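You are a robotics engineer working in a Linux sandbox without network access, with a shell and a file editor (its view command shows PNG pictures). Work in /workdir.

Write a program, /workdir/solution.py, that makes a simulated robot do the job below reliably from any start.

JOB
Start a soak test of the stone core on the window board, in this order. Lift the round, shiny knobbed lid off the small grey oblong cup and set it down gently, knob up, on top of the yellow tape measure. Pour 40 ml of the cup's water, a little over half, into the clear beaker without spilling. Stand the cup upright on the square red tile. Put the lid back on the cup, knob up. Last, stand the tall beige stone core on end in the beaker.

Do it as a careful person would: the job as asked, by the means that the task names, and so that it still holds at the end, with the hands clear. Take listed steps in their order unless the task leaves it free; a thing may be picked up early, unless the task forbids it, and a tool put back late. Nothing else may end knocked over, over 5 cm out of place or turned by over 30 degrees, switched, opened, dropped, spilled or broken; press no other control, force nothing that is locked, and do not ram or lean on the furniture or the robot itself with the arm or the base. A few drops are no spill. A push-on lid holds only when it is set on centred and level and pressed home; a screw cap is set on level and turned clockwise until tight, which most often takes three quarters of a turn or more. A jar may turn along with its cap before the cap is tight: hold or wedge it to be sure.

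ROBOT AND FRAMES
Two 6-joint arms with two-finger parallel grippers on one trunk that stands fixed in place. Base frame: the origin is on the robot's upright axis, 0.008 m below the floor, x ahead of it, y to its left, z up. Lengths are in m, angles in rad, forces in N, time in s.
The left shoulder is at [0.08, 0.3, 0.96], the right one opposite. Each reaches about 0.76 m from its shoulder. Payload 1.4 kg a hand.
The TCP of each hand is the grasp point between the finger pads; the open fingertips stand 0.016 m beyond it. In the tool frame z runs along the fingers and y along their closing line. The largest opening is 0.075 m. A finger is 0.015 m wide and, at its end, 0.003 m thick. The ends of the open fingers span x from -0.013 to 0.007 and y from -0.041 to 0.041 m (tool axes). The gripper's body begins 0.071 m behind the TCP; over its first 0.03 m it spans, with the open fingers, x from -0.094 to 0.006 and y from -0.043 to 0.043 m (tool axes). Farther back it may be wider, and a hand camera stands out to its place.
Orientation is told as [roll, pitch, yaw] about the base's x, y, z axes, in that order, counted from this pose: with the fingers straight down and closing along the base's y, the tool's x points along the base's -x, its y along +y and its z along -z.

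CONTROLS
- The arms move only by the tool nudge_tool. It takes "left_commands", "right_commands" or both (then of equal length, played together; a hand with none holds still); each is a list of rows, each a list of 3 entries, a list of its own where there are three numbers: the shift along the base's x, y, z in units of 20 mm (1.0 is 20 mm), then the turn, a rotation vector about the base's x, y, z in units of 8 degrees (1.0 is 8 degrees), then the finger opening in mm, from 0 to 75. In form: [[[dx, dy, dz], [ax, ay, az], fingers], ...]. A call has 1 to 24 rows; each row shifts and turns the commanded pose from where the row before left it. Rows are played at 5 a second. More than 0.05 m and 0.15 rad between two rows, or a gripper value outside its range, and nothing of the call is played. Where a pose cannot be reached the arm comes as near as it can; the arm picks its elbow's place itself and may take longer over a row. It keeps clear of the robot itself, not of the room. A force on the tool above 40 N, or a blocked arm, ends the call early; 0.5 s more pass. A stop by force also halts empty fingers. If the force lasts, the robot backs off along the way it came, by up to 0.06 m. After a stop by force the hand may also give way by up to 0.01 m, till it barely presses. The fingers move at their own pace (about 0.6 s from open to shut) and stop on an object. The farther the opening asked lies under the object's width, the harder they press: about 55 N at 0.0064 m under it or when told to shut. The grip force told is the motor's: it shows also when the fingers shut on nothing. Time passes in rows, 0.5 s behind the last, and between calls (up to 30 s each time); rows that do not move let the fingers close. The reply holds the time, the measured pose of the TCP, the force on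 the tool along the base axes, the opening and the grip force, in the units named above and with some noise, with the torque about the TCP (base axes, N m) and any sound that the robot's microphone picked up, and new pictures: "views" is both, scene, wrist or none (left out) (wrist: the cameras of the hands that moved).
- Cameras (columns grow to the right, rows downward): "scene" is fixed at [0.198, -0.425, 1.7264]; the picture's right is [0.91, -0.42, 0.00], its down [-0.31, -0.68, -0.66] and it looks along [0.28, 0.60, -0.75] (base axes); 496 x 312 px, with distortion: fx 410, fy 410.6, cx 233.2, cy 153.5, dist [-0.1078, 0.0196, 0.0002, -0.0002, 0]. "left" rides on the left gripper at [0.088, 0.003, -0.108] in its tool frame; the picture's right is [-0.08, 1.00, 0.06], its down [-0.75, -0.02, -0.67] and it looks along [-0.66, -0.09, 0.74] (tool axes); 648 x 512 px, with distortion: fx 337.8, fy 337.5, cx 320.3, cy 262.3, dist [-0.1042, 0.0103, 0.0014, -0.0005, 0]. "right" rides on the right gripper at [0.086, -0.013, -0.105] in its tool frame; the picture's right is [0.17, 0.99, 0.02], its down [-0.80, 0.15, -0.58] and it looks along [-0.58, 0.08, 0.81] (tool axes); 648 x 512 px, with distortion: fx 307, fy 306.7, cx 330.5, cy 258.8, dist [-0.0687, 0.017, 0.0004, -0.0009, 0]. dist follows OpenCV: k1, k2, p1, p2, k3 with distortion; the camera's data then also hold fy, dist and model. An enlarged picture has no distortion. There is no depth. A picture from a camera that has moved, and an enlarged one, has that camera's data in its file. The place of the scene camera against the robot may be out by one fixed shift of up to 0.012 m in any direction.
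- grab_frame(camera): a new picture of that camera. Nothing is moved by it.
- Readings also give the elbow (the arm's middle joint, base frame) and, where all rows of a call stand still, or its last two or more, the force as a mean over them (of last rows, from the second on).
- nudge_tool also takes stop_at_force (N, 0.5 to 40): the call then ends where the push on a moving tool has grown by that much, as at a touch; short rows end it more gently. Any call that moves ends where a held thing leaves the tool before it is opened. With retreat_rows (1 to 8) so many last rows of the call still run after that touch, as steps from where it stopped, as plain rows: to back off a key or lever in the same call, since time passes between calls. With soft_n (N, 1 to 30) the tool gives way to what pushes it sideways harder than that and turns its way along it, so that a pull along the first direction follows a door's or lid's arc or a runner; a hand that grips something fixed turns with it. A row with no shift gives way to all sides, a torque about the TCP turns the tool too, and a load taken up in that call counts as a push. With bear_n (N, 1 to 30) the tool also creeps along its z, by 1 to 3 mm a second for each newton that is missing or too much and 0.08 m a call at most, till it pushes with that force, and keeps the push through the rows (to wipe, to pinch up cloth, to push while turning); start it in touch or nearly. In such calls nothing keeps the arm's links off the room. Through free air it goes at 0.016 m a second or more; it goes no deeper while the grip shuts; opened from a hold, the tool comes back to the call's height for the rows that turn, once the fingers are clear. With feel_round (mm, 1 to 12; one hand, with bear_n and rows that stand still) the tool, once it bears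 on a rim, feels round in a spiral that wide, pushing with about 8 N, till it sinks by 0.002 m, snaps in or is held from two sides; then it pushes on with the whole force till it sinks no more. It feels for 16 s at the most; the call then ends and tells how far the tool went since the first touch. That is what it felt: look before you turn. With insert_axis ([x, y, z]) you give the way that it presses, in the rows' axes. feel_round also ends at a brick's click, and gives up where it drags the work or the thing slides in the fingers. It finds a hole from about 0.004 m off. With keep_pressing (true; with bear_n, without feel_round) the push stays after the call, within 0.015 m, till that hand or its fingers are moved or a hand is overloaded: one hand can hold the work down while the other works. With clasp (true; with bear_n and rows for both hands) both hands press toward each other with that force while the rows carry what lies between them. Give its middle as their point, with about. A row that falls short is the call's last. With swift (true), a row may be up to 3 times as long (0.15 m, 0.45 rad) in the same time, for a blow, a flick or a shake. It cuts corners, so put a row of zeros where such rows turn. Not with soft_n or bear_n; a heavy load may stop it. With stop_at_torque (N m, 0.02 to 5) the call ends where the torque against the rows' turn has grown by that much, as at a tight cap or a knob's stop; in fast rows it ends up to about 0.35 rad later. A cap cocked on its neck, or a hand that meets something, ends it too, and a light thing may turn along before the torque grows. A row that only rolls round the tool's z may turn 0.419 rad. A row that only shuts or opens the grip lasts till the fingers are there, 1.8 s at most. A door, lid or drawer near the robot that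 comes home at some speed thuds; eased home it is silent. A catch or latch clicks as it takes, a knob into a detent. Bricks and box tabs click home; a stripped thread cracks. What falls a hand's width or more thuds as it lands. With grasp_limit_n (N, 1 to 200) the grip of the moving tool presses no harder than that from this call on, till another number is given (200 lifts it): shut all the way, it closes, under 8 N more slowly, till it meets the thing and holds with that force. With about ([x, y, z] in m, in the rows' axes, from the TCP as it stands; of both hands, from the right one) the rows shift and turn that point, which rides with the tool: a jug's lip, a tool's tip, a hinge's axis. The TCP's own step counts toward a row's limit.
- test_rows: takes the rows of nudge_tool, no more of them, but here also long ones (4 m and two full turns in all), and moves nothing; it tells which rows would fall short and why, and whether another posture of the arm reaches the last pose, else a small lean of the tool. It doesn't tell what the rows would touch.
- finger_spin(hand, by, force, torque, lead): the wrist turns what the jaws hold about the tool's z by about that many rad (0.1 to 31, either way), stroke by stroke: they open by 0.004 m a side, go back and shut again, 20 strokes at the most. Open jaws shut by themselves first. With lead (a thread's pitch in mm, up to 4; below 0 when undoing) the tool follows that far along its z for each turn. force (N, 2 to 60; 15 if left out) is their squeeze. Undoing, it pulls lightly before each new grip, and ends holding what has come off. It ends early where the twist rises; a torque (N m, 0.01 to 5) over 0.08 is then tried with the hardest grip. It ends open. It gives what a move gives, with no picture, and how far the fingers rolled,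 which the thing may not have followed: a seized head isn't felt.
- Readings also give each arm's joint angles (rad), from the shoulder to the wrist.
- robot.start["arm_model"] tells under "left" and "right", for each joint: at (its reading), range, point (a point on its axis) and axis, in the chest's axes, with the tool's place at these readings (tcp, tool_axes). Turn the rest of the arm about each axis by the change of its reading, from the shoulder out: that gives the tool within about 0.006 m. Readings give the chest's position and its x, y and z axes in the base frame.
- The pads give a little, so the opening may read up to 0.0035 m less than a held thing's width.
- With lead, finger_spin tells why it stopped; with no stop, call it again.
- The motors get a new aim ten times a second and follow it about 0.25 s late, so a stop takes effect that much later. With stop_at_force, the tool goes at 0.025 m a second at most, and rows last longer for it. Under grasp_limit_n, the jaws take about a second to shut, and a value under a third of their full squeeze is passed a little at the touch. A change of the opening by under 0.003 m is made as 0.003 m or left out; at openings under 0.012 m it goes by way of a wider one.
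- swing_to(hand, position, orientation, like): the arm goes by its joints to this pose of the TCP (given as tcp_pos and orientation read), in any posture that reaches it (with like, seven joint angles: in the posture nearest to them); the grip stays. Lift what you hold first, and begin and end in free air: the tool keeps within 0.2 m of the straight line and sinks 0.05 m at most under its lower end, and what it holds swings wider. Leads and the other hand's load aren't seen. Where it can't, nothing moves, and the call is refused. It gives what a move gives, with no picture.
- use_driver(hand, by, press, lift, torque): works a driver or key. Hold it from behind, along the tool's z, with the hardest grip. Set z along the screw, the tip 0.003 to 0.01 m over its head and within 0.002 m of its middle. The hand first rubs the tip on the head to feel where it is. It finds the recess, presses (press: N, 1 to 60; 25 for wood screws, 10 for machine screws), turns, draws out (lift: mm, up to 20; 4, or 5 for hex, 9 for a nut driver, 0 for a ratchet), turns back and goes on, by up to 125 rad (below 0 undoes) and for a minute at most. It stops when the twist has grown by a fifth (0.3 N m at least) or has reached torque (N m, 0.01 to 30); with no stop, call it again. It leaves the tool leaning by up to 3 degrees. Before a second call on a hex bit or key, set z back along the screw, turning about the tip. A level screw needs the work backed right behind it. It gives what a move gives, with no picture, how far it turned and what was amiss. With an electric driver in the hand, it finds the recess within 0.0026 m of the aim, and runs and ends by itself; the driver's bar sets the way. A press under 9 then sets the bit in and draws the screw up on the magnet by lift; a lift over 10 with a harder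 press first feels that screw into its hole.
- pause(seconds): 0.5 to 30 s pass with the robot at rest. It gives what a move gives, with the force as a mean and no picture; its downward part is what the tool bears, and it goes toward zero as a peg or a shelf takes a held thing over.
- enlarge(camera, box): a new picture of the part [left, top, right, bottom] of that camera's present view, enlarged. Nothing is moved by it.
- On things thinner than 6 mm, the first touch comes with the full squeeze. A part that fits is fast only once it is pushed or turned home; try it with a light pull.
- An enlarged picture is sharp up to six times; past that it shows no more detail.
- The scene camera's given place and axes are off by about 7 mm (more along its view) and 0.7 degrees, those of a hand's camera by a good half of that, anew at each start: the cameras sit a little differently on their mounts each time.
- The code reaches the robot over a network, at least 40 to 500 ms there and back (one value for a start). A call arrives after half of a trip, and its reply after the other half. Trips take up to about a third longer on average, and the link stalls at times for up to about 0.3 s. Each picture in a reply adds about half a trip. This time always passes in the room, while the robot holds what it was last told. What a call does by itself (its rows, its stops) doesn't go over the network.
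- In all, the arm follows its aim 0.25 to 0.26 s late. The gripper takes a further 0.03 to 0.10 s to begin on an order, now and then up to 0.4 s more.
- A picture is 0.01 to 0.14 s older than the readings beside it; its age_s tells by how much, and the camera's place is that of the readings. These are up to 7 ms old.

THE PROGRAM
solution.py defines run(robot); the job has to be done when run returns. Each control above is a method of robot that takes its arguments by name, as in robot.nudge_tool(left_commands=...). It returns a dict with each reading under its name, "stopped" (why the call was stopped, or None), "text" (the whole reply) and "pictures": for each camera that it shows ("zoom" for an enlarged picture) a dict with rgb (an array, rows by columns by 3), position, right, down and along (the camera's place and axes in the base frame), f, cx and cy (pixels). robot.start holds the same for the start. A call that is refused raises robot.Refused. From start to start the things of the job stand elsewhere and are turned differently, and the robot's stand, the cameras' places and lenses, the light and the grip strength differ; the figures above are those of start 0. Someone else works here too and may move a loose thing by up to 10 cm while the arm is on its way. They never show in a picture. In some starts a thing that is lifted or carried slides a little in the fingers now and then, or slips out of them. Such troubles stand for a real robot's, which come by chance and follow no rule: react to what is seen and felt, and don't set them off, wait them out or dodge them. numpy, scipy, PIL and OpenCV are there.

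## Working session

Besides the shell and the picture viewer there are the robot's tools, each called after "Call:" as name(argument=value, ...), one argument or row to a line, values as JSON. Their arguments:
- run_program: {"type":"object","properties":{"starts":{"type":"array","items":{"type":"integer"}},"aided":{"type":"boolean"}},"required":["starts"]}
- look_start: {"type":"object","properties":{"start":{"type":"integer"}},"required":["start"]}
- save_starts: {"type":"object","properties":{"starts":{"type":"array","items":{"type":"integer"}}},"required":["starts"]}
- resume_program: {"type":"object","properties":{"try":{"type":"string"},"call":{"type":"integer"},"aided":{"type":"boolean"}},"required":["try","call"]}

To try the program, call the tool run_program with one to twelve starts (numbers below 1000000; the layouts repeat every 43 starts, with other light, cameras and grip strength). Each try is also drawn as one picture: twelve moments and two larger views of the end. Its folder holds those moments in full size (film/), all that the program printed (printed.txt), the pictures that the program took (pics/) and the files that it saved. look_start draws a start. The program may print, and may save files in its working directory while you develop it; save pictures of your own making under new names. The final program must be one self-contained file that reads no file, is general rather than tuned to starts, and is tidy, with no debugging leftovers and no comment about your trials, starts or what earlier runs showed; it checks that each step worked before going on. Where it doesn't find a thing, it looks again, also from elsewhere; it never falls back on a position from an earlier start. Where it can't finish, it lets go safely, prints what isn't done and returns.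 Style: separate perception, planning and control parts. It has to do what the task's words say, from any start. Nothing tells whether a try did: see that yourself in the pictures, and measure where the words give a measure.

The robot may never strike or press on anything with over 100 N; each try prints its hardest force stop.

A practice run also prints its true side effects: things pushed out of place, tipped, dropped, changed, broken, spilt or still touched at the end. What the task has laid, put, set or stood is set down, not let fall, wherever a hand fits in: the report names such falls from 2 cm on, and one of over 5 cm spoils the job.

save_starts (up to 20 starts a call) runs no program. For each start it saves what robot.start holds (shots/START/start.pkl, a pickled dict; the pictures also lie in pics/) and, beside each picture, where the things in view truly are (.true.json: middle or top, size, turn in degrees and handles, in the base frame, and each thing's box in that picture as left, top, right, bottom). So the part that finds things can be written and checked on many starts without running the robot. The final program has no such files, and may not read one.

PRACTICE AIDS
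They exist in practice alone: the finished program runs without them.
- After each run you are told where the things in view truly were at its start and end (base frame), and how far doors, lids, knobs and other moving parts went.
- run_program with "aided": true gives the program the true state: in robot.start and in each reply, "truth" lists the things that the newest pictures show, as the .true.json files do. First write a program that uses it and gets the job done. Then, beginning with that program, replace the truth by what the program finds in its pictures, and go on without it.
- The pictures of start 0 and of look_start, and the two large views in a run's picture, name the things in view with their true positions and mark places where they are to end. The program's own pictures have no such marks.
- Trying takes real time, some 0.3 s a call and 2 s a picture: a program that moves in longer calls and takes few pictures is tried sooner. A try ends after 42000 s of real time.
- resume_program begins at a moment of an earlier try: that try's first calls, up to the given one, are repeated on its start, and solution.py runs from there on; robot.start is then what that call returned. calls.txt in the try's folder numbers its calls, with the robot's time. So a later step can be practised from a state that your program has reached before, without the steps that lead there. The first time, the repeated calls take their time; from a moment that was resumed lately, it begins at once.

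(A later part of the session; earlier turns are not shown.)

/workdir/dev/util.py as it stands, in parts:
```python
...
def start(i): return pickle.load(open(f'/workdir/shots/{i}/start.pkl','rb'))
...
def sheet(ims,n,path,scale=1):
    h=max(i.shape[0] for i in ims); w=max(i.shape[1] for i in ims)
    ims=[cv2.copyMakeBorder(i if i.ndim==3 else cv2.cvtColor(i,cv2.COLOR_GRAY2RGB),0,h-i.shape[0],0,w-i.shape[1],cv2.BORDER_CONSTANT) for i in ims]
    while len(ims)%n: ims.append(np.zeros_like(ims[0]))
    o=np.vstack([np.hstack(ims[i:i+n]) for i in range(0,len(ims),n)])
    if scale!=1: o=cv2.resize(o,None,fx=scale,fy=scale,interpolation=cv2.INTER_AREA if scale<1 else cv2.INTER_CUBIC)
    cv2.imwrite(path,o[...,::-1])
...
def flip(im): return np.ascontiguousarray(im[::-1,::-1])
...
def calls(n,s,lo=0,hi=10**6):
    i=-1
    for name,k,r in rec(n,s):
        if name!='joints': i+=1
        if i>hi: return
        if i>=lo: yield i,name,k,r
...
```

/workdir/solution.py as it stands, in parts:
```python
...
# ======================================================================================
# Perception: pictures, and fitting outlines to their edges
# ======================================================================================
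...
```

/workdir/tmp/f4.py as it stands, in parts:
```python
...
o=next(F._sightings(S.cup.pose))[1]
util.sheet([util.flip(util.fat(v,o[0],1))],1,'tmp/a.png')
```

```bash
cd /workdir && grep -n "vs truth" runs/014_start26/trace.txt | sed -n '6,22p' | cut -c1-200; cat tmp/r1.py; ls runs/014_start26 runs/014_start26/film; python3 tmp/r1.py 14 26 42 54
```

```text
35:[32 51s]      vs truth cup [-14  -1   6] tape [-15   0   7] core [-14  -2   5] beak [-13   0   6] lid [-12  -2   6] tilt 0.2/1
44:[38 58s]      vs truth lid [-15   0   8] cup [-13  -1   6] tape [-15   0   7] core [-14  -1   7] beak [-13   0   6]
50:[40 63s]      vs truth cup [-14  -1   6] core [-14  -3   7]
53:[42 66s]      vs truth cup [-14  -2   6]
58:[46 70s]      vs truth cup [-13  -1   7] tilt 0.1/0
64:[49 75s]      vs truth cup [-14  -2   6] tilt 2.1/2
72:[54 81s]      vs truth lid [-16  -1   8] cup [-14   0   6]
76:[55 81s]      vs truth lid [-16  -1   8] cup [-14   0   7]
81:[58 86s]      vs truth lid [-16  -1   8] cup [-14  -1   6] core [-13  -2   6]
84:[60 88s]      vs truth cup [-14  -2   6] core [-13  -2   6]
89:[64 92s]      vs truth cup [-14   0   6] tilt 0.2/0
92:[66 95s]      vs truth cup [-14   0   5] tilt 0.1/0
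97:[68 99s]      vs truth beak [-13   0   6] tile [-14   0   7] cup [-14   1   5] tilt 0.1/0
100:[70 102s]      vs truth beak [-13   0   6] cup [-12   0   5] tilt 1.1/1
105:[72 105s]      vs truth beak [-13   0   6] tile [-14   0   8] cup [-14   0   5] tilt 0.4/0
109:[75 109s]      vs truth beak [-13   0   6] tile [-14   0   8] cup [-14  -1   4] tilt 0.2/3
118:[81 117s]      vs truth cup [-13   0   6] beak [-13   0   6] tile [-15   0   8]
import sys; sys.path.insert(0,'/workdir/dev')
from util import *
np.set_printoptions(precision=1,suppress=True,linewidth=200)
n,s,lo,hi=map(int,sys.argv[1:5])
for i,name,k,r in calls(n,s,lo,hi):
    if name=='joints': continue
    print(i,name,{a:b for a,b in k.items() if 'commands' not in a})
    for a in k:
        if 'commands' in a and len(sys.argv)>5:
            for row in k[a]: print('    ',np.array(row[0])*20,np.array(row[1])*8,row[2])
    print('   ',' | '.join(l for l in r['text'].split('\n') if not l.startswith(('right','chest','left_el','left_jo')))[:600])
    for t in r.get('truth') or []:
        if t['name'] in ('gauging cup','plug','stone core','test beaker'): print('      ',t['name'],t['centre'],t.get('tilt'),t.get('yaw'))
runs/014_start26:
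calls.txt
film
film.png
pics
printed.txt
rec.pkl
solution.py
trace.txt

runs/014_start26/film:
00_0s.png
01_17s.png
02_34s.png
03_52s.png
04_73s.png
05_92s.png
06_105s.png
07_126s.png
08_151s.png
09_177s.png
10_200s.png
11_226s.png
42 grab_frame {'camera': 'left'}
    taken
       plug [0.442, 0.162, 0.942] 0 -61.0
       gauging cup [0.508, 0.053, 0.912] 0 -72.0
       test beaker [0.515, 0.253, 0.92] 0 -73.0
       stone core [0.525, -0.048, 0.947] 0 175.0
43 nudge_tool {'grasp_limit_n': 45}
    time_s: 67.1 | left_tcp_pos: [0.4798, 0.0354, 0.952] | left_orientation: [0.159, -0.564, -1.345] | left_wrist_force: [-3.7, 2.0, -1.0] | left_moment: [0.11, 0.03, 0.08] | left_opening: 0.0026 | left_grasp_force: 55.2 | left joints allow a turn about the tool's z of: [1.222, -2.793]
       plug [0.442, 0.162, 0.942] 0 -61.0
       gauging cup [0.507, 0.053, 0.912] 0 -72.0
       test beaker [0.515, 0.253, 0.92] 0 -73.0
       stone core [0.525, -0.048, 0.947] 0 175.0
44 nudge_tool {}
    time_s: 67.9 | left_tcp_pos: [0.4807, 0.0338, 0.9523] | left_orientation: [0.163, -0.569, -1.344] | left_wrist_force: [-3.3, 2.3, -1.0] | left_moment: [-0.01, 0.04, 0.02] | left_opening: 0.0025 | left_grasp_force: 55.6 | left joints allow a turn about the tool's z of: [1.222, -2.793]
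       plug [0.442, 0.162, 0.942] 0 -61.0
       gauging cup [0.509, 0.052, 0.912] 0 -71.0
       test beaker [0.515, 0.253, 0.92] 0 -73.0
       stone core [0.525, -0.048, 0.947] 0 175.0
45 nudge_tool {}
    time_s: 69.6 | left_tcp_pos: [0.4805, 0.0331, 0.9788] | left_orientation: [0.161, -0.567, -1.344] | left_wrist_force: [-6.1, 2.6, -3.1] | left_moment: [-0.06, -0.02, -0.01] | left_opening: 0.0025 | left_grasp_force: 54.9 | left joints allow a turn about the tool's z of: [1.222, -2.793]
       plug [0.442, 0.162, 0.942] 0 -61.0
       gauging cup [0.508, 0.051, 0.938] 0 -71.0
       test beaker [0.515, 0.253, 0.92] 0 -73.0
       stone core [0.525, -0.048, 0.947] 0 175.0
46 grab_frame {'camera': 'left'}
    taken
       plug [0.442, 0.162, 0.942] 0 -61.0
       gauging cup [0.508, 0.051, 0.938] 0 -71.0
       test beaker [0.515, 0.253, 0.92] 0 -73.0
       stone core [0.525, -0.048, 0.947] 0 175.0
47 nudge_tool {}
    time_s: 73.4 | left_tcp_pos: [0.3805, -0.0116, 0.9793] | left_orientation: [0.087, -0.585, -0.586] | left_wrist_force: [1.4, 0.0, 0.1] | left_moment: [-0.05, 0.08, -0.08] | left_opening: 0.0025 | left_grasp_force: 55.1 | left joints allow a turn about the tool's z of: [2.269, -1.92]
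       plug [0.442, 0.162, 0.942] 0 -61.0
       gauging cup [0.4, 0.024, 0.934] 2 -30.0
       test beaker [0.515, 0.253, 0.92] 0 -73.0
       stone core [0.525, -0.048, 0.947] 0 175.0
48 nudge_tool {}
    time_s: 74.8 | left_tcp_pos: [0.3797, -0.0106, 0.9595] | left_orientation: [0.087, -0.585, -0.586] | left_wrist_force: [0.6, -0.9, 0.7] | left_moment: [0.0, 0.08, -0.05] | left_opening: 0.0025 | left_grasp_force: 54.7 | left joints allow a turn about the tool's z of: [2.269, -1.92]
       plug [0.442, 0.162, 0.942] 0 -61.0
       gauging cup [0.4, 0.025, 0.915] 2 -30.0
       test beaker [0.515, 0.253, 0.92] 0 -73.0
       stone core [0.525, -0.048, 0.947] 0 175.0
49 grab_frame {'camera': 'left'}
    taken
       plug [0.442, 0.162, 0.942] 0 -61.0
       gauging cup [0.4, 0.025, 0.915] 2 -30.0
       test beaker [0.515, 0.253, 0.92] 0 -73.0
       stone core [0.525, -0.048, 0.947] 0 175.0
50 nudge_tool {}
    time_s: 76.8 | left_tcp_pos: [0.384, -0.0099, 0.9573] | left_orientation: [0.077, -0.559, -0.57] | left_wrist_force: [-3.1, 2.3, -2.1] | left_moment: [0.0, -0.05, 0.01] | left_opening: 0.0025 | left_grasp_force: 54.6 | left joints allow a turn about the tool's z of: [2.269, -1.92]
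       plug [0.442, 0.162, 0.942] 0 -61.0
       gauging cup [0.401, 0.025, 0.913] 1 -30.0
       test beaker [0.515, 0.253, 0.92] 0 -73.0
       stone core [0.525, -0.048, 0.947] 0 175.0
51 nudge_tool {}
    time_s: 77.7 | left_tcp_pos: [0.3839, -0.0099, 0.957] | left_orientation: [0.079, -0.555, -0.572] | left_wrist_force: [1.8, -3.8, 2.6] | left_moment: [0.08, 0.09, 0.05] | left_opening: 0.0025 | left_grasp_force: 55.2 | left joints allow a turn about the tool's z of: [2.269, -1.92]
       plug [0.442, 0.162, 0.942] 0 -61.0
       gauging cup [0.401, 0.025, 0.912] 1 -30.0
       test beaker [0.515, 0.253, 0.92] 0 -73.0
       stone core [0.525, -0.048, 0.947] 0 175.0
52 nudge_tool {}
    time_s: 79.1 | left_tcp_pos: [0.3831, -0.0101, 0.9571] | left_orientation: [0.075, -0.553, -0.573] | left_wrist_force: [-0.3, 0.4, 0.1] | left_moment: [0.01, 0.0, -0.04] | left_opening: 0.0175 | left_grasp_force: 0.1 | left joints allow a turn about the tool's z of: [2.269, -1.92]
       plug [0.442, 0.162, 0.942] 0 -61.0
       gauging cup [0.401, 0.025, 0.912] 0 -30.0
       test beaker [0.515, 0.253, 0.92] 0 -73.0
       stone core [0.525, -0.048, 0.947] 0 175.0
53 nudge_tool {}
    time_s: 81.3 | left_tcp_pos: [0.352, -0.0001, 1.0117] | left_orientation: [0.087, -0.543, -0.585] | left_wrist_force: [1.3, -1.7, -1.0] | left_moment: [-0.06, -0.06, -0.06] | left_opening: 0.0175 | left_grasp_force: 0.0 | left joints allow a turn about the tool's z of: [2.443, -1.745]
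       plug [0.442, 0.162, 0.942] 0 -61.0
       gauging cup [0.401, 0.025, 0.912] 0 -30.0
       test beaker [0.515, 0.253, 0.92] 0 -73.0
       stone core [0.525, -0.048, 0.947] 0 175.0
54 grab_frame {'camera': 'left'}
    taken
       plug [0.442, 0.162, 0.942] 0 -61.0
       gauging cup [0.401, 0.025, 0.912] 0 -30.0
       test beaker [0.515, 0.253, 0.92] 0 -73.0
       stone core [0.525, -0.048, 0.947] 0 175.0
```

View /workdir/runs/014_start26/film.png

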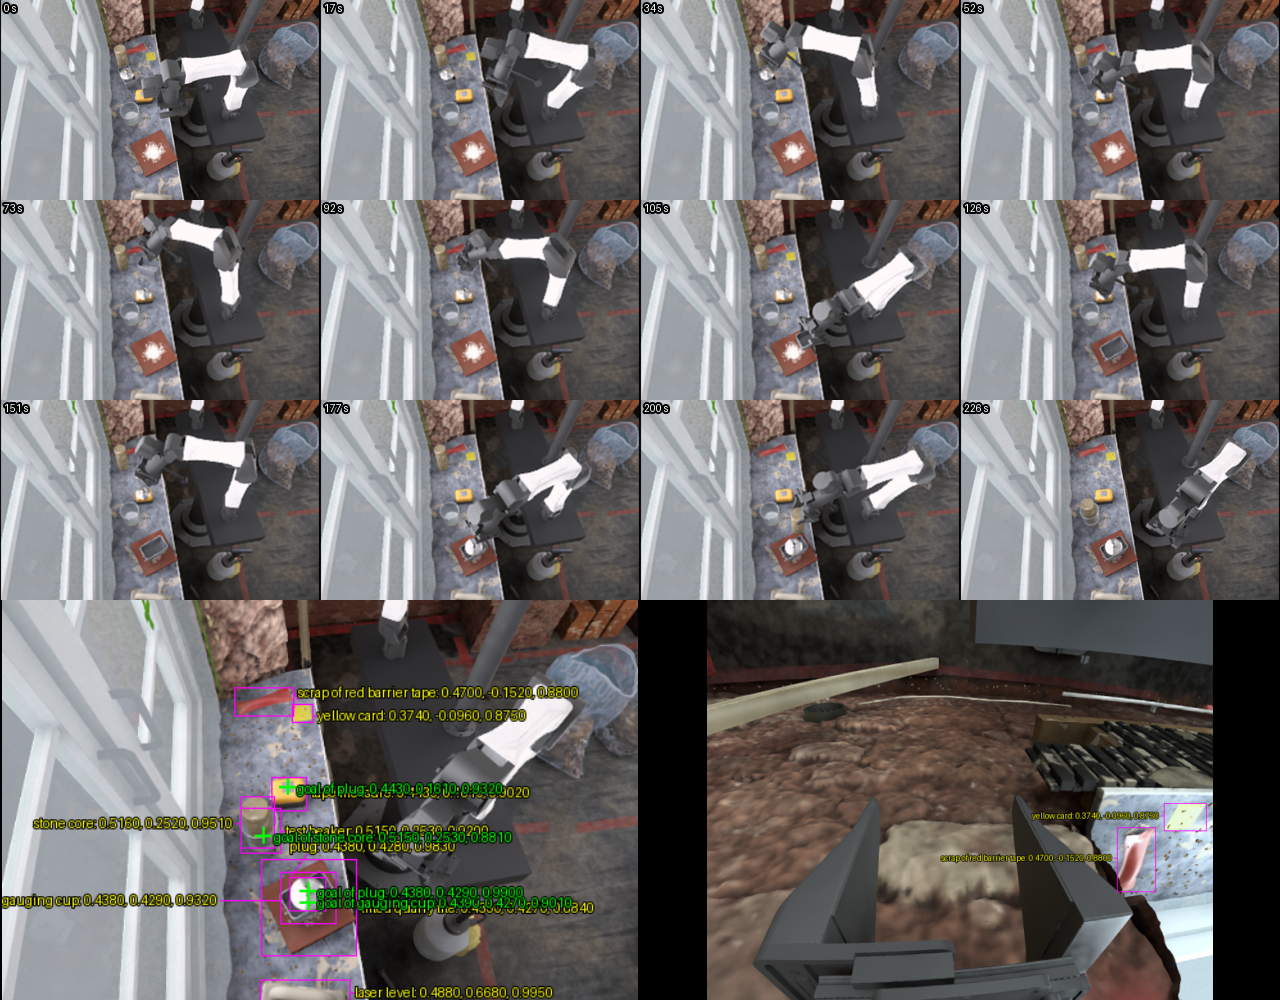

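```bash
cd /workdir; for s in 26 3 2; do ls -l --time-style=full-iso runs/014_start$s/trace.txt runs/014_start$s/solution.py| awk '{print $7,$9}'; done; ls -l --time-style=full-iso runs/014_start26/pics/*.png | awk '{print substr($7,1,8),substr($9,23)}' | tr '\n' ' '; cat > tmp/v1.py <<'E'
import sys; sys.path.insert(0,'/workdir/dev')
from util import *
n,s=map(int,sys.argv[1:3]); L=eval(sys.argv[3]); ims=[]
for i,name,k,r in calls(n,s):
    if i in L and r.get('pictures'):
        for p in r['pictures'].values(): im=flip(p['rgb']); cv2.putText(im,str(i),(5,25),0,.8,(255,255,0),2); ims.append(im)
sheet(ims,int(sys.argv[4]) if len(sys.argv)>4 else 3,'tmp/a.png',float(sys.argv[5]) if len(sys.argv)>5 else 1)
E
python3 tmp/v1.py 14 26 "[54,56,66,72,83,84]" 3 .9
```

```text
15:43:22.506222086 runs/014_start26/solution.py
15:50:27.192800936 runs/014_start26/trace.txt
15:42:48.750715246 runs/014_start3/solution.py
15:48:31.616795411 runs/014_start3/trace.txt
15:42:48.175336589 runs/014_start2/solution.py
15:47:54.536793638 runs/014_start2/trace.txt
00:00:00 000_left.png 00:00:00 000_right.png 00:00:00 000_scene.png 00:00:00 002_left.png 00:00:00 004_left.png 00:00:00 007_left.png 00:00:00 009_left.png 00:00:00 011_left.png 00:00:00 014_left.png 00:00:00 017_left.png 00:00:00 020_left.png 00:00:00 023_left.png 00:00:00 025_left.png 00:00:00 031_left.png 00:00:00 033_left.png 00:00:00 036_left.png 00:00:00 039_left.png 00:00:00 047_left.png 00:00:00 049_left.png 00:00:00 052_left.png 00:00:00 056_left.png 00:00:00 060_left.png 00:00:00 066_left.png 00:00:00 067_left.png 00:00:00 068_zoom.png 00:00:00 071_left.png 00:00:00 073_left.png 00:00:00 078_left.png 00:00:00 080_left.png 00:00:00 083_left.png 00:00:00 085_left.png 00:00:00 088_left.png 00:00:00 091_left.png 00:00:00 098_left.png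 00:00:00 101_left.png 00:00:00 102_zoom.png 00:00:00 104_left.png 00:00:00 106_left.png 00:00:00 118_left.png 00:00:00 120_left.png 00:00:00 123_left.png 00:00:00 132_left.png 00:00:00 134_left.png 00:00:00 136_left.png 00:00:00 141_left.png 00:00:00 143_left.png 00:00:00 145_left.png 00:00:00 149_left.png 00:00:00 155_left.png 00:00:00 158_left.png 00:00:00 160_left.png 00:00:00 167_left.png 00:00:00 169_left.png 00:00:00 172_left.png 00:00:00 175_left.png 00:00:00 179_left.png 00:00:00 183_left.png 00:00:00 190_left.png 00:00:00 193_left.png 
```

View /workdir/tmp/a.png

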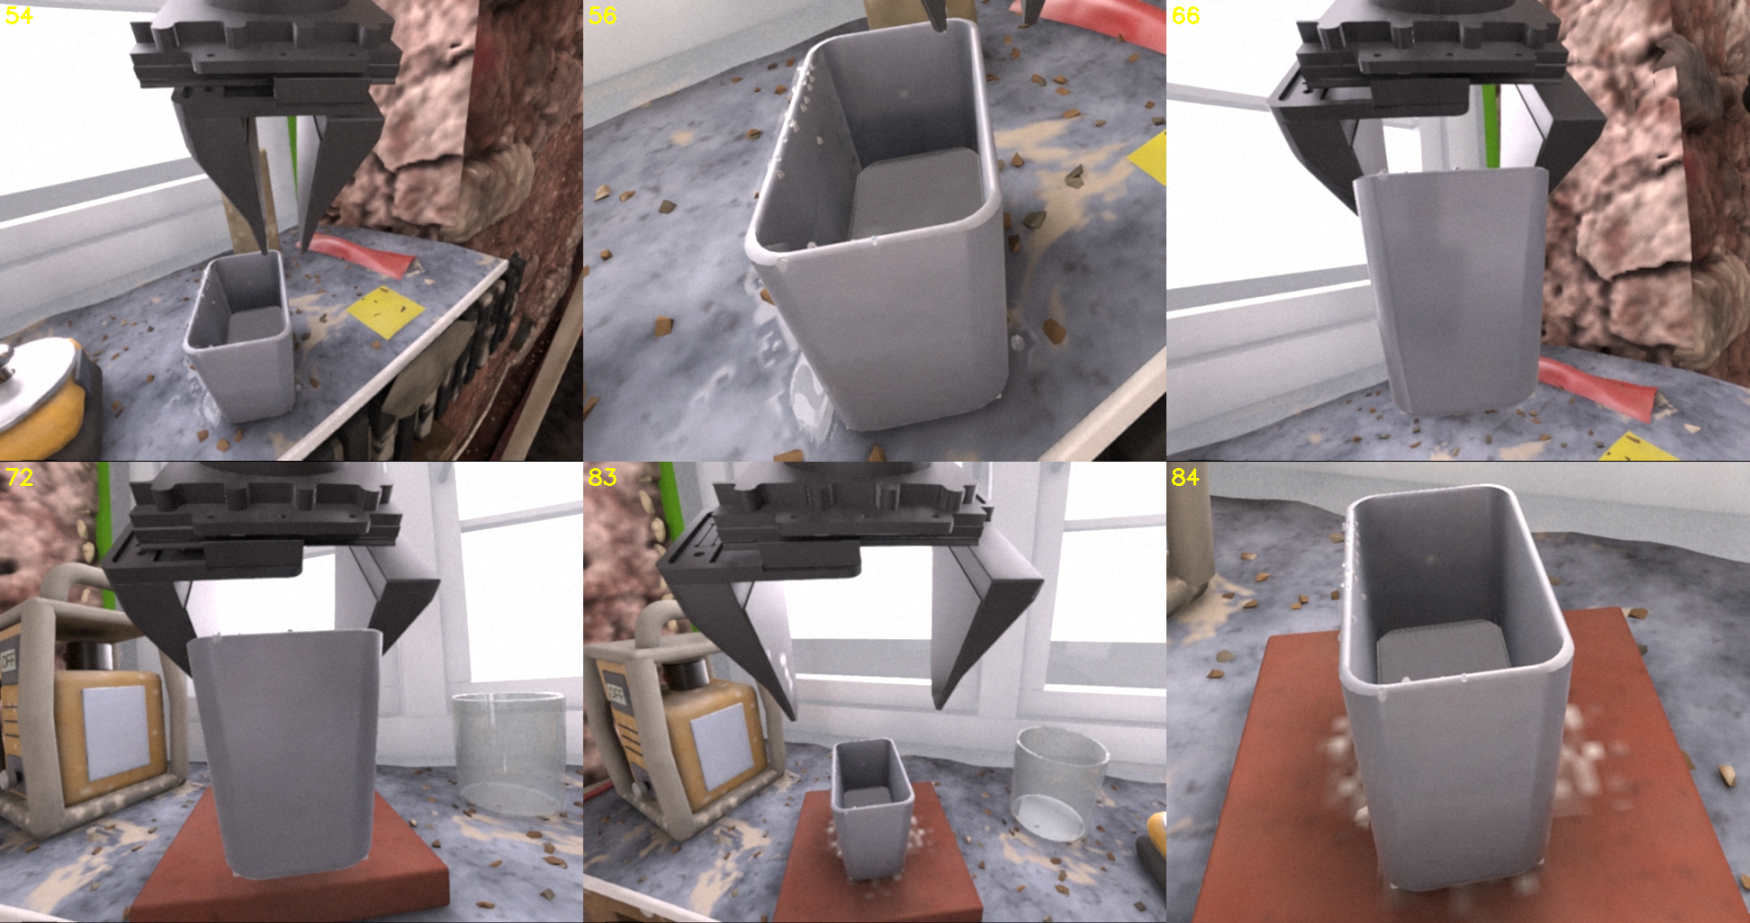

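```bash
cd /workdir && python3 tmp/v1.py 14 26 "[46,49]" 2 1.4; python3 tmp/r1.py 14 26 47 47 v | head -20
```

```text
47 nudge_tool {}
     [-1.5  1.   1.9] [-0.3 -0.3  1.8] 0.0
     [ 0.  -0.   0.4] [-0.3  0.1  3.5] 0.0
     [-0.  -0.   0.5] [-0.5  0.2  5.3] 0.0
     [-0.   0.   0.4] [-0.5  0.2  5.3] 0.0
     [-0.   0.1  0.3] [-0.4  0.2  5.3] 0.0
     [0.  0.2 0.3] [-0.4  0.2  5.4] 0.0
     [-17.9 -10.   -0.3] [-0.3  0.2  1.6] 0.0
     [-21.3 -10.7  -0.4] [-0.2  0.2  1. ] 0.0
     [-21.9  -9.5  -0.5] [-0.2  0.2  1. ] 0.0
     [-22.4  -8.3  -0.5] [-0.2  0.2  1. ] 0.0
     [-17.2  -3.7  -1.2] [0.1 0.6 2.3] 0.0
     [ 2.2 -2.4 -1.2] [-0.1  0.4  4.4] 0.0
     [-0.1  0.  -0.2] [-0.2  0.1  2.7] 0.0
     [-0.   0.  -0.1] [-0.1  0.   0.9] 0.0
    time_s: 73.4 | left_tcp_pos: [0.3805, -0.0116, 0.9793] | left_orientation: [0.087, -0.585, -0.586] | left_wrist_force: [1.4, 0.0, 0.1] | left_moment: [-0.05, 0.08, -0.08] | left_opening: 0.0025 | left_grasp_force: 55.1 | left joints allow a turn about the tool's z of: [2.269, -1.92]
       plug [0.442, 0.162, 0.942] 0 -61.0
       gauging cup [0.4, 0.024, 0.934] 2 -30.0
       test beaker [0.515, 0.253, 0.92] 0 -73.0
       stone core [0.525, -0.048, 0.947] 0 175.0
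```

View /workdir/tmp/a.png

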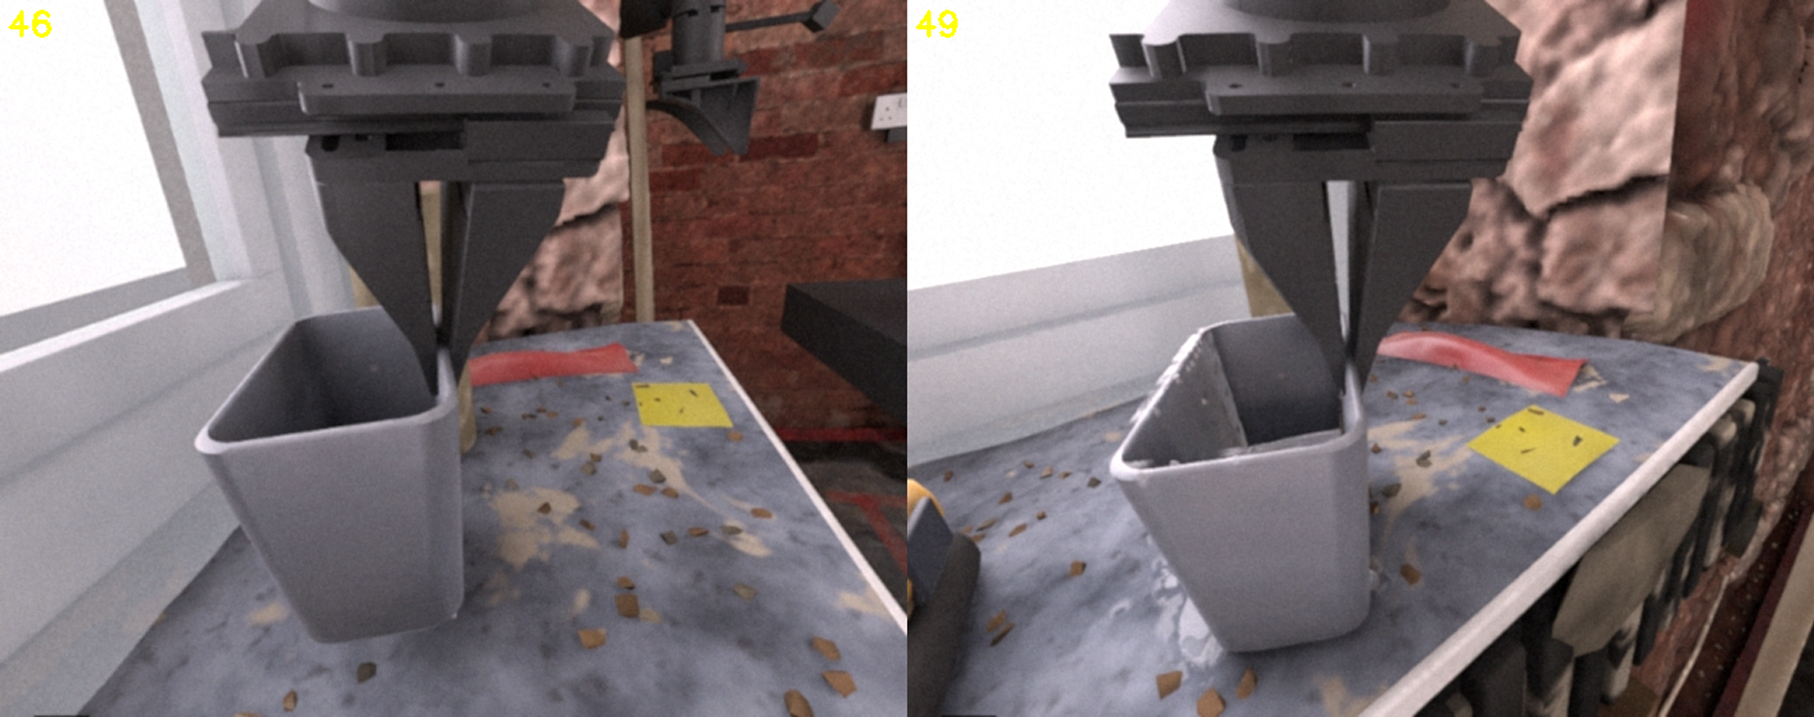

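```bash
cd /workdir && grep -v "vs truth" runs/014_start9/trace.txt | grep -A14 "move left core" | cut -c1-330 | head -24; python3 tmp/r1.py 14 9 104 107 | grep -v "^      " | cut -c1-700; python3 - <<'E'
import sys; sys.path.insert(0,'dev')
import util, numpy as np
np.set_printoptions(precision=2,suppress=True,linewidth=200)
for s in range(33):
    r=util.start(s)
    if r['left_tcp_pos'][2]>.9 or r['right_tcp_pos'][2]>.9: print(s,np.array(r['left_tcp_pos']),np.array(r['left_orientation']),np.array(r['right_tcp_pos']),np.array(r['right_orientation']),np.array(r['right_elbow']))
E
```

```text
[101 136s] == move left core to beaker pitch 80 cost 4.8
[101 136s] >> left take core cpu 21
[102 142s]    mv l 19 at [ 461 -161 1007] err [17.  44.2 33.3] [-1.6 -3.6 10.3] open 68.7
[103 142s]      align False [0. 0. 0.] [0. 0. 0.]
[103 142s]    look +core 50/98 [-4.4 -6.4 -1.6] .beak 28/54 [-2.6 -4.5 -0.2]
[104 143s] !! TEXT ['time_s: 143.4']
[104 143s] !! TROUBLE in take the left arm stopped: a pose was out of reach
[104 143s] >> left back_off cpu 21
[105 146s]    mv l 8 at [ 412 -130 1047] err [ 31.   14.8 -20.7] [2.1 0.4 2.8] open 69.6
[105 146s] == move left core to beaker pitch 80 cost 4.2
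[105 146s] >> left take core cpu 22
[106 148s] !! STOPPED stopped in row 7 (left hand): the force on the tool passed its limit at 44 N (the readings are from after the stop) (hand on the other arm); the commanded pose is now the measured one ['time_s: 147.6', 'stops so far: 1, the hardest at 44 N', 'stopped in row 7 (left hand): the force on the tool passed its li
[106 148s] !! TROUBLE in take the left arm stopped: stopped in row 7 (left hand): the force on the tool passed its limit at 44 N (the readings are from after the stop) (hand on the other arm); the commanded pose is now the measured one
[106 148s] >> left back_off cpu 22
[107 150s]    mv l 8 at [ 388 -119 1029] err [-2.2 -8.5  0.2] [ 0.2 -0.1 -2.2] open 69.9
[107 150s] == move left core to beaker pitch 90 cost 4.5
[107 150s] >> left take core cpu 22
[108 151s] !! STOPPED stopped in row 4 (left hand): the force on the tool passed its limit at 48 N (the readings are from after the stop) (hand on the other arm); the commanded pose is now the measured one ['time_s: 151.1', 'stops so far: 2, the hardest at 48 N', 'stopped in row 4 (left hand): the force on the tool passed its li
[108 151s] !! TROUBLE in take the left arm stopped: stopped in row 4 (left hand): the force on the tool passed its limit at 48 N (the readings are from after the stop) (hand on the other arm); the commanded pose is now the measured one
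[108 151s] >> left back_off cpu 22
[109 153s]    mv l 6 at [ 350 -119 1038] err [  5.3 -11.4  -7.5] [-0.2  0.9 -3.8] open 70.2
[109 153s] == move left core to beaker pitch 90 cost 4.5
[109 153s] >> left take core cpu 22
[110 154s] !! STOPPED stopped in row 5 (left hand): the force on the tool passed its limit at 50 N (the readings are from after the stop) (hand on the other arm); the commanded pose is now the measured one ['time_s: 154.4', 'stops so far: 3, the hardest at 50 N', 'stopped in row 5 (left hand): the force on the tool passed its li
104 nudge_tool {}
    time_s: 143.4 | left_tcp_pos: [0.4836, -0.1214, 1.0423] | left_orientation: [-0.353, -1.438, 0.506] | left_wrist_force: [-9.6, 21.7, 1.2] | left_moment: [-1.42, -0.38, -1.42] | left_opening: 0.0687 | left_grasp_force: 0.1 | left hand out of reach, approached as far as the arm can: row 2 (row 2: the arm would meet the other arm; short by 0.008 m and 0.0 rad) | left joints allow a turn about the tool's z of: [0.0, -1.745]
105 nudge_tool {}
    time_s: 145.6 | left_tcp_pos: [0.4439, -0.1204, 1.0288] | left_orientation: [-0.065, -1.442, 0.267] | left_wrist_force: [10.7, 6.6, -0.1] | left_moment: [-1.01, 0.57, -0.15] | left_opening: 0.0696 | left_grasp_force: 0.0 | left joints allow a turn about the tool's z of: [0.175, -1.571]
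106 nudge_tool {}
    time_s: 147.6 | left_tcp_pos: [0.4588, -0.1292, 1.0197] | left_orientation: [0.096, -1.377, -0.222] | left_wrist_force: [3.1, -3.4, 1.1] | left_moment: [-0.18, -0.04, -0.07] | left_opening: 0.069 | left_grasp_force: 0.1 | left joints allow a turn about the tool's z of: [2.269, -1.745] | stops so far: 1, the hardest at 44 N | stopped in row 7 (left hand): the force on the tool passed its limit at 44 N (the readings are from after the stop) (hand on the other arm); the commanded pose is now the measured one
107 nudge_tool {}
    time_s: 149.8 | left_tcp_pos: [0.386, -0.1324, 1.0327] | left_orientation: [0.101, -1.375, -0.269] | left_wrist_force: [2.9, -7.4, 2.2] | left_moment: [0.04, 0.05, -0.05] | left_opening: 0.0699 | left_grasp_force: 0.0 | left joints allow a turn about the tool's z of: [2.269, -1.745] | stops so far: 1, the hardest at 44 N
2 [0.31 0.3  1.03] [-0.01 -0.   -0.01] [ 0.24 -0.46  1.03] [ 0.    0.01 -0.01] [ 0.08 -0.32  1.22]
4 [0.3  0.3  1.03] [-0.01  0.01 -0.  ] [ 0.24 -0.46  1.03] [-0.01 -0.02 -0.  ] [ 0.08 -0.32  1.22]
5 [0.31 0.3  1.03] [ 0.   -0.01  0.  ] [ 0.31 -0.3   1.03] [-0.01 -0.5   0.  ] [-0.01 -0.3   1.21]
8 [0.31 0.3  1.03] [ 0.01  0.   -0.  ] [ 0.23 -0.46  1.03] [ 0.    0.01 -0.01] [ 0.08 -0.32  1.22]
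9 [0.31 0.3  1.03] [-0.01  0.    0.  ] [ 0.39 -0.22  1.04] [ 0.13 -0.5  -0.04] [ 0.07 -0.3   1.22]
13 [0.31 0.3  1.03] [0.01 0.   0.  ] [ 0.24 -0.46  1.03] [-0.01  0.   -0.  ] [ 0.08 -0.32  1.22]
21 [0.3  0.3  1.03] [-0.01  0.01 -0.01] [ 0.24 -0.46  1.03] [ 0.   -0.01 -0.01] [ 0.08 -0.32  1.22]
26 [0.31 0.3  1.03] [-0.01 -0.01 -0.01] [ 0.24 -0.46  1.03] [-0.01 -0.   -0.01] [ 0.08 -0.32  1.22]
27 [0.31 0.3  1.03] [ 0.01 -0.   -0.01] [ 0.39 -0.22  1.03] [ 0.14 -0.48 -0.03] [ 0.07 -0.3   1.22]
```

```bash
cd /workdir && grep -v "vs truth" runs/014_start29/trace.txt | sed -n '11,62p' | cut -c1-220; cat src/20_robot.py | sed -n 1,60p
```

```text
[18 28s] == move right lid to tape measure pitch 45 cost 4.8
[19 42s]    mv l 21 at [ 229  429 1060] err [-0.4 -0.3 -0.7] [-0.2  0.1  0.3] open 74.9
[20 45s]    mv r 14 at [ 220 -160 1100] err [ 0.8 -0.9  0.1] [-0.2  0.4 -0.2] open 74.9
[22 47s]    mv r 8 at [ 340  -19 1100] err [-0.3  0.4  1.2] [ 0.1  0.1 -0.2] open 74.9
[24 49s]    mv r 6 at [ 330    0 1150] err [0.4 0.2 1.6] [ 0.1 -0.3  0.2] open 74.9
[26 52s]    mv r 7 at [ 360  -80 1090] err [ 1.8  0.8 -1. ] [-0.3 -0.1 -0.2] open 74.9
[27 52s]      align False [0. 0. 0.] [0. 0. 0.]
[27 52s]      align True [  4.4 -17.3  -8.4] [-2.5  1.4 -2.6]
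[27 52s]      align True [  2.1 -15.2  -7.9] [-2.4  2.5 -2.7]
[27 52s]      align True [ 1.8 -0.9  0.9] [-0.   0.4  0.1]
[27 52s]      align True [  5.2 -16.   -8.7] [-2.5  3.  -2.4]
[27 52s]      align True [  4.2 -12.6  -4.6] [-2.1  3.9 -2.4]
[27 52s]      align True [ 2.9 -1.2  0.9] [0.1 0.3 0.1]
[27 52s]      align True [ 0.8 -0.1  0.4] [ 0.  0. -0.]
[27 52s]      align True [ 0.3 -0.1 -0.8] [-0.1  0.   0. ]
[27 52s] >> right take lid cpu 11
[28 55s]    mv r 8 at [ 568 -115 1019] err [-1.6 -1.7  2.7] [ 0.1 -0.2 -0.1] open 33.1
[29 55s]      align True [ 0.8 -0.1  0.1] [ 0.1 -0.1  0.1]
[29 55s]    look +lid 88/82 [ 0.3 -0.7 -0.4] +cup 60/95 [-0.1 -0.4 -0.2] +tape 82/56 [ 0.3 -1.3 -0.4] +core 47/92 [-1.9  0.4 -0.7] +beak 84/85 [-0.2  0.2  0.6] +tile 75/88 [-0.9  0.5  0. ]
[30 58s]    mv r 8 at [615 -99 970] err [-0.5 -0.5  4.5] [ 0.  -0.3 -0. ] open 33.1
[31 58s]      align False [0. 0. 0.] [0. 0. 0.]
[31 58s]    look +lid 100/79 [0.4 0.5 0.2] +cup 54/93 [-0.   0.3  0.2] +tape 73/70 [-1.3 -2.9  0.7] +core 30/93 [ 1.   0.7 -0.6] +beak 34/72 [-0.2  0.3  1.1] +tile 54/90 [1.  2.7 0.1]
[32 59s]    mv r 1 at [616 -98 970] err [ 1.7 -0.5  0.5] [ 0.1 -0.4 -0. ] open 33.1
[33 60s]    mv r 1 at [616 -98 970] err [2.4 0.4 1.9] [ 0.2 -0.7 -0.1] open 19.9
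[34 61s]    mv r 1 at [616 -98 970] err [2.9 0.2 2.6] [ 0.2 -0.8 -0.1] open 19.9
[35 63s]    mv r 5 at [616 -98 995] err [ 1.5 -0.7  3.4] [ 0.2 -0.6  0. ] open 19.9
[36 63s]      align False [0. 0. 0.] [0. 0. 0.]
[36 63s]    look H:lid 100/79 [-0.5  0.2 -0. ][-0.3 -0.4  0.3] +cup 68/89 [ 0.9 -0.3 -0.5] +tape 66/62 [ 0.1  0.4 -0.2] +core 30/91 [ 0.1  0.2 -0.7] +beak 44/83 [0.4 1.7 0.7] +tile 54/92 [ 0.6  2.6 -0.1]
[37 64s]    mv r 4 at [ 616  -98 1007] err [ 0.  -1.1 -0.3] [-0.1  0.1  0. ] open 19.9
[38 64s]      align False [0. 0. 0.] [0. 0. 0.]
[38 64s]    look H:lid 100/81 [-0.5  0.2  0.1][-0.2 -0.4  0.3] +cup 76/92 [ 0.2  0.4 -0.4] +tape 67/69 [ 0.8  1.1 -0.3] +core 31/89 [-0.4  0.1 -1. ] +beak 46/87 [0.6 2.2 0.8] +tile 55/89 [0.9 2.8 0. ]
[38 64s] >> right put cpu 11
[38 64s] >> right inspect tape measure cpu 11
[39 67s]    mv r 6 at [554 -79 999] err [-1.2 -0.8 -6.1] [-0.3  0.6 -0.3] open 19.9
[40 67s]      align True [ 0.2 -0.4 -0.6] [-0.1 -0.1 -0. ]
[40 67s]    look H:lid 99/80 [-0.6  0.1  0.4][-0.5 -0.4  0.5] +cup 76/94 [-0.9 -0.8  0.6] +tape 92/57 [ 1.7  1.3 -0.6] .core 27/95 [ 3.2  1.5 -0.5] +beak 100/81 [-0.2 -0.5  1.1] +tile 100/92 [0.8 1.2 0.2]
[41 69s]    mv r 6 at [569 -11 976] err [-0.5 -0.5 -0.3] [-0.1 -0.  -0.2] open 19.9
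[42 70s]    mv r 4 at [569 -11 958] err [-0.8 -0.8 -3.8] [-0.3  0.3 -0.2] open 19.9
[43 70s]    look H:lid 100/75 [-0.8  0.2  0.8][-0.5 -0.6  0.3] +cup 91/92 [ 0.9 -0.3 -0.3] .tape 50/45 [4.7 4.3 0. ] +core 76/98 [ 1.2 -0.2 -0.2] +beak 100/71 [-0.1 -0.6  0.6] +tile 100/87 [-0.1 -0.7  0.2]
[44 72s]    mv r 1 at [569 -11 958] err [-1.2  0.6 -0.3] [-0.1  0.1  0. ] open 19.9
[45 73s]    mv r 5 at [569 -11 948] err [0.  1.3 2.3] [ 0.1 -0.2  0. ] open 19.9
[45 73s] >> right let_go cpu 12
[46 74s]    mv r 1 at [569 -11 948] err [0.  1.2 2.5] [ 0.3 -0.3  0.1] open 19.9
[47 76s]    mv r 1 at [569 -11 948] err [0.4 0.8 2.2] [ 0.1 -0.3 -0.1] open 33.1
[48 78s]    mv r 8 at [526 -36 997] err [-0.1  0.7 -3.3] [-0.2  0.3  0.2] open 33.1
[48 78s] >> right inspect lid cpu 12
[49 78s]    look +lid 100/87 [ 0.3  0.  -0.7] +cup 100/97 [ 0.3  0.2 -0.5] .tape 51/41 [-0.3 -0.6 -0.4] +core 75/96 [ 0.9  0.4 -0.8] +beak 100/81 [-0.1 -0.2  0.5] +tile 100/87 [ 0.2 -0.2  0.3]
[49 78s] == move left cup to tile pitch 70 cost 9.5
[50 85s]    mv r 20 at [ 199 -449 1060] err [-0.9 -0.5  0.9] [-0.4  0.1 -0.1] open 33.1
[50 85s] >> left measure_water cpu 15
[50 85s] !! TROUBLE in measure_water there is no place to look from
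[50 85s] >> left back_off cpu 15
# ======================================================================================
# Model of the robot
# ======================================================================================

JOINTS = [0, 1, 3, 4, 5, 6]
FINGERS_DOWN = np.diag([-1.0, 1.0, -1.0])
WIDE_OPEN = 0.075

# One finger in the tool frame, with y counted outward from its pad.
FINGER = np.array([
    [0.007, 0, 0.016], [0.007, 0.004, 0.016], [-0.008, 0, 0.016], [-0.008, 0.004, 0.016],
    [0.007, 0, -0.071], [0.007, 0.025, -0.071], [0.007, 0.025, -0.053],
    [-0.088, 0, -0.071], [-0.088, 0.025, -0.071]])
PALM = box((-0.094, 0.006), (-0.047, 0.047), (-0.102, -0.071))
MOTOR = box((-0.074, -0.014), (-0.03, 0.03), (-0.16, -0.1))
CAMERA = box((-0.014, 0, 0.014), (-0.014, 0.014), (-0.03, -0.015, 0))
ARM_RADIUS = 0.04
# The outer end of the swivel's motor, from the swivel: x along its axis, y along the wrist's.
KNUCKLE = box([-0.1], (-0.03, 0.03), (-0.035, 0.035))
DECK = box((-0.3, 0.16), (-0.45, 0.45), (0, 0.9))
# The edges of a finger that the hand's camera sees, as chains of points.
FINGER_EDGES = [[[0.0061, 0.0009, 0.0147], [0.0056, 0.0029, 0.015], [0.0061, 0.0075, -0.0128],
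                 [0.0066, 0.0237, -0.0531]],
                [[-0.0171, 0.0002, 0.0029], [-0.0511, 0.0025, -0.0347]]]


def aimed(pitch, heading, roll=0.0):
    """Tool rotations: the fingers swung up from straight down toward a heading, and rolled."""
    return about(2, heading) @ about(1, -np.asarray(pitch)) @ FINGERS_DOWN @ about(2, roll)


def both_fingers(points, opening):
    """Points of one finger, on each of the two fingers."""
    return [(np.asarray(points) + [0, opening / 2, 0]) * [1, side, 1] for side in (1, -1)]


@lru_cache(16)
def hand_solids(opening):
    """The hand's parts in the tool frame."""
    return [Solid(part) for part in both_fingers(FINGER, opening) + [PALM, MOTOR]]


@dataclass
class Posture:
    """What an arm's motors tell at one moment, its load (kg), and the way each joint last went."""
    tool: np.ndarray
    joints: np.ndarray
    opening: float = WIDE_OPEN
    load: float = 0.0
    way: np.ndarray = field(default_factory=lambda: np.zeros(6))


class Linkage:
    """The kinematics of one arm. Joint angles are counted alike for both arms."""

    MASSES = np.array([1.4, 1.0, 0.85, 0.6])

    def __init__(self, start, side):
        model = start["arm_model"][side]
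        mirror = -1 if side == "left" else 1
```

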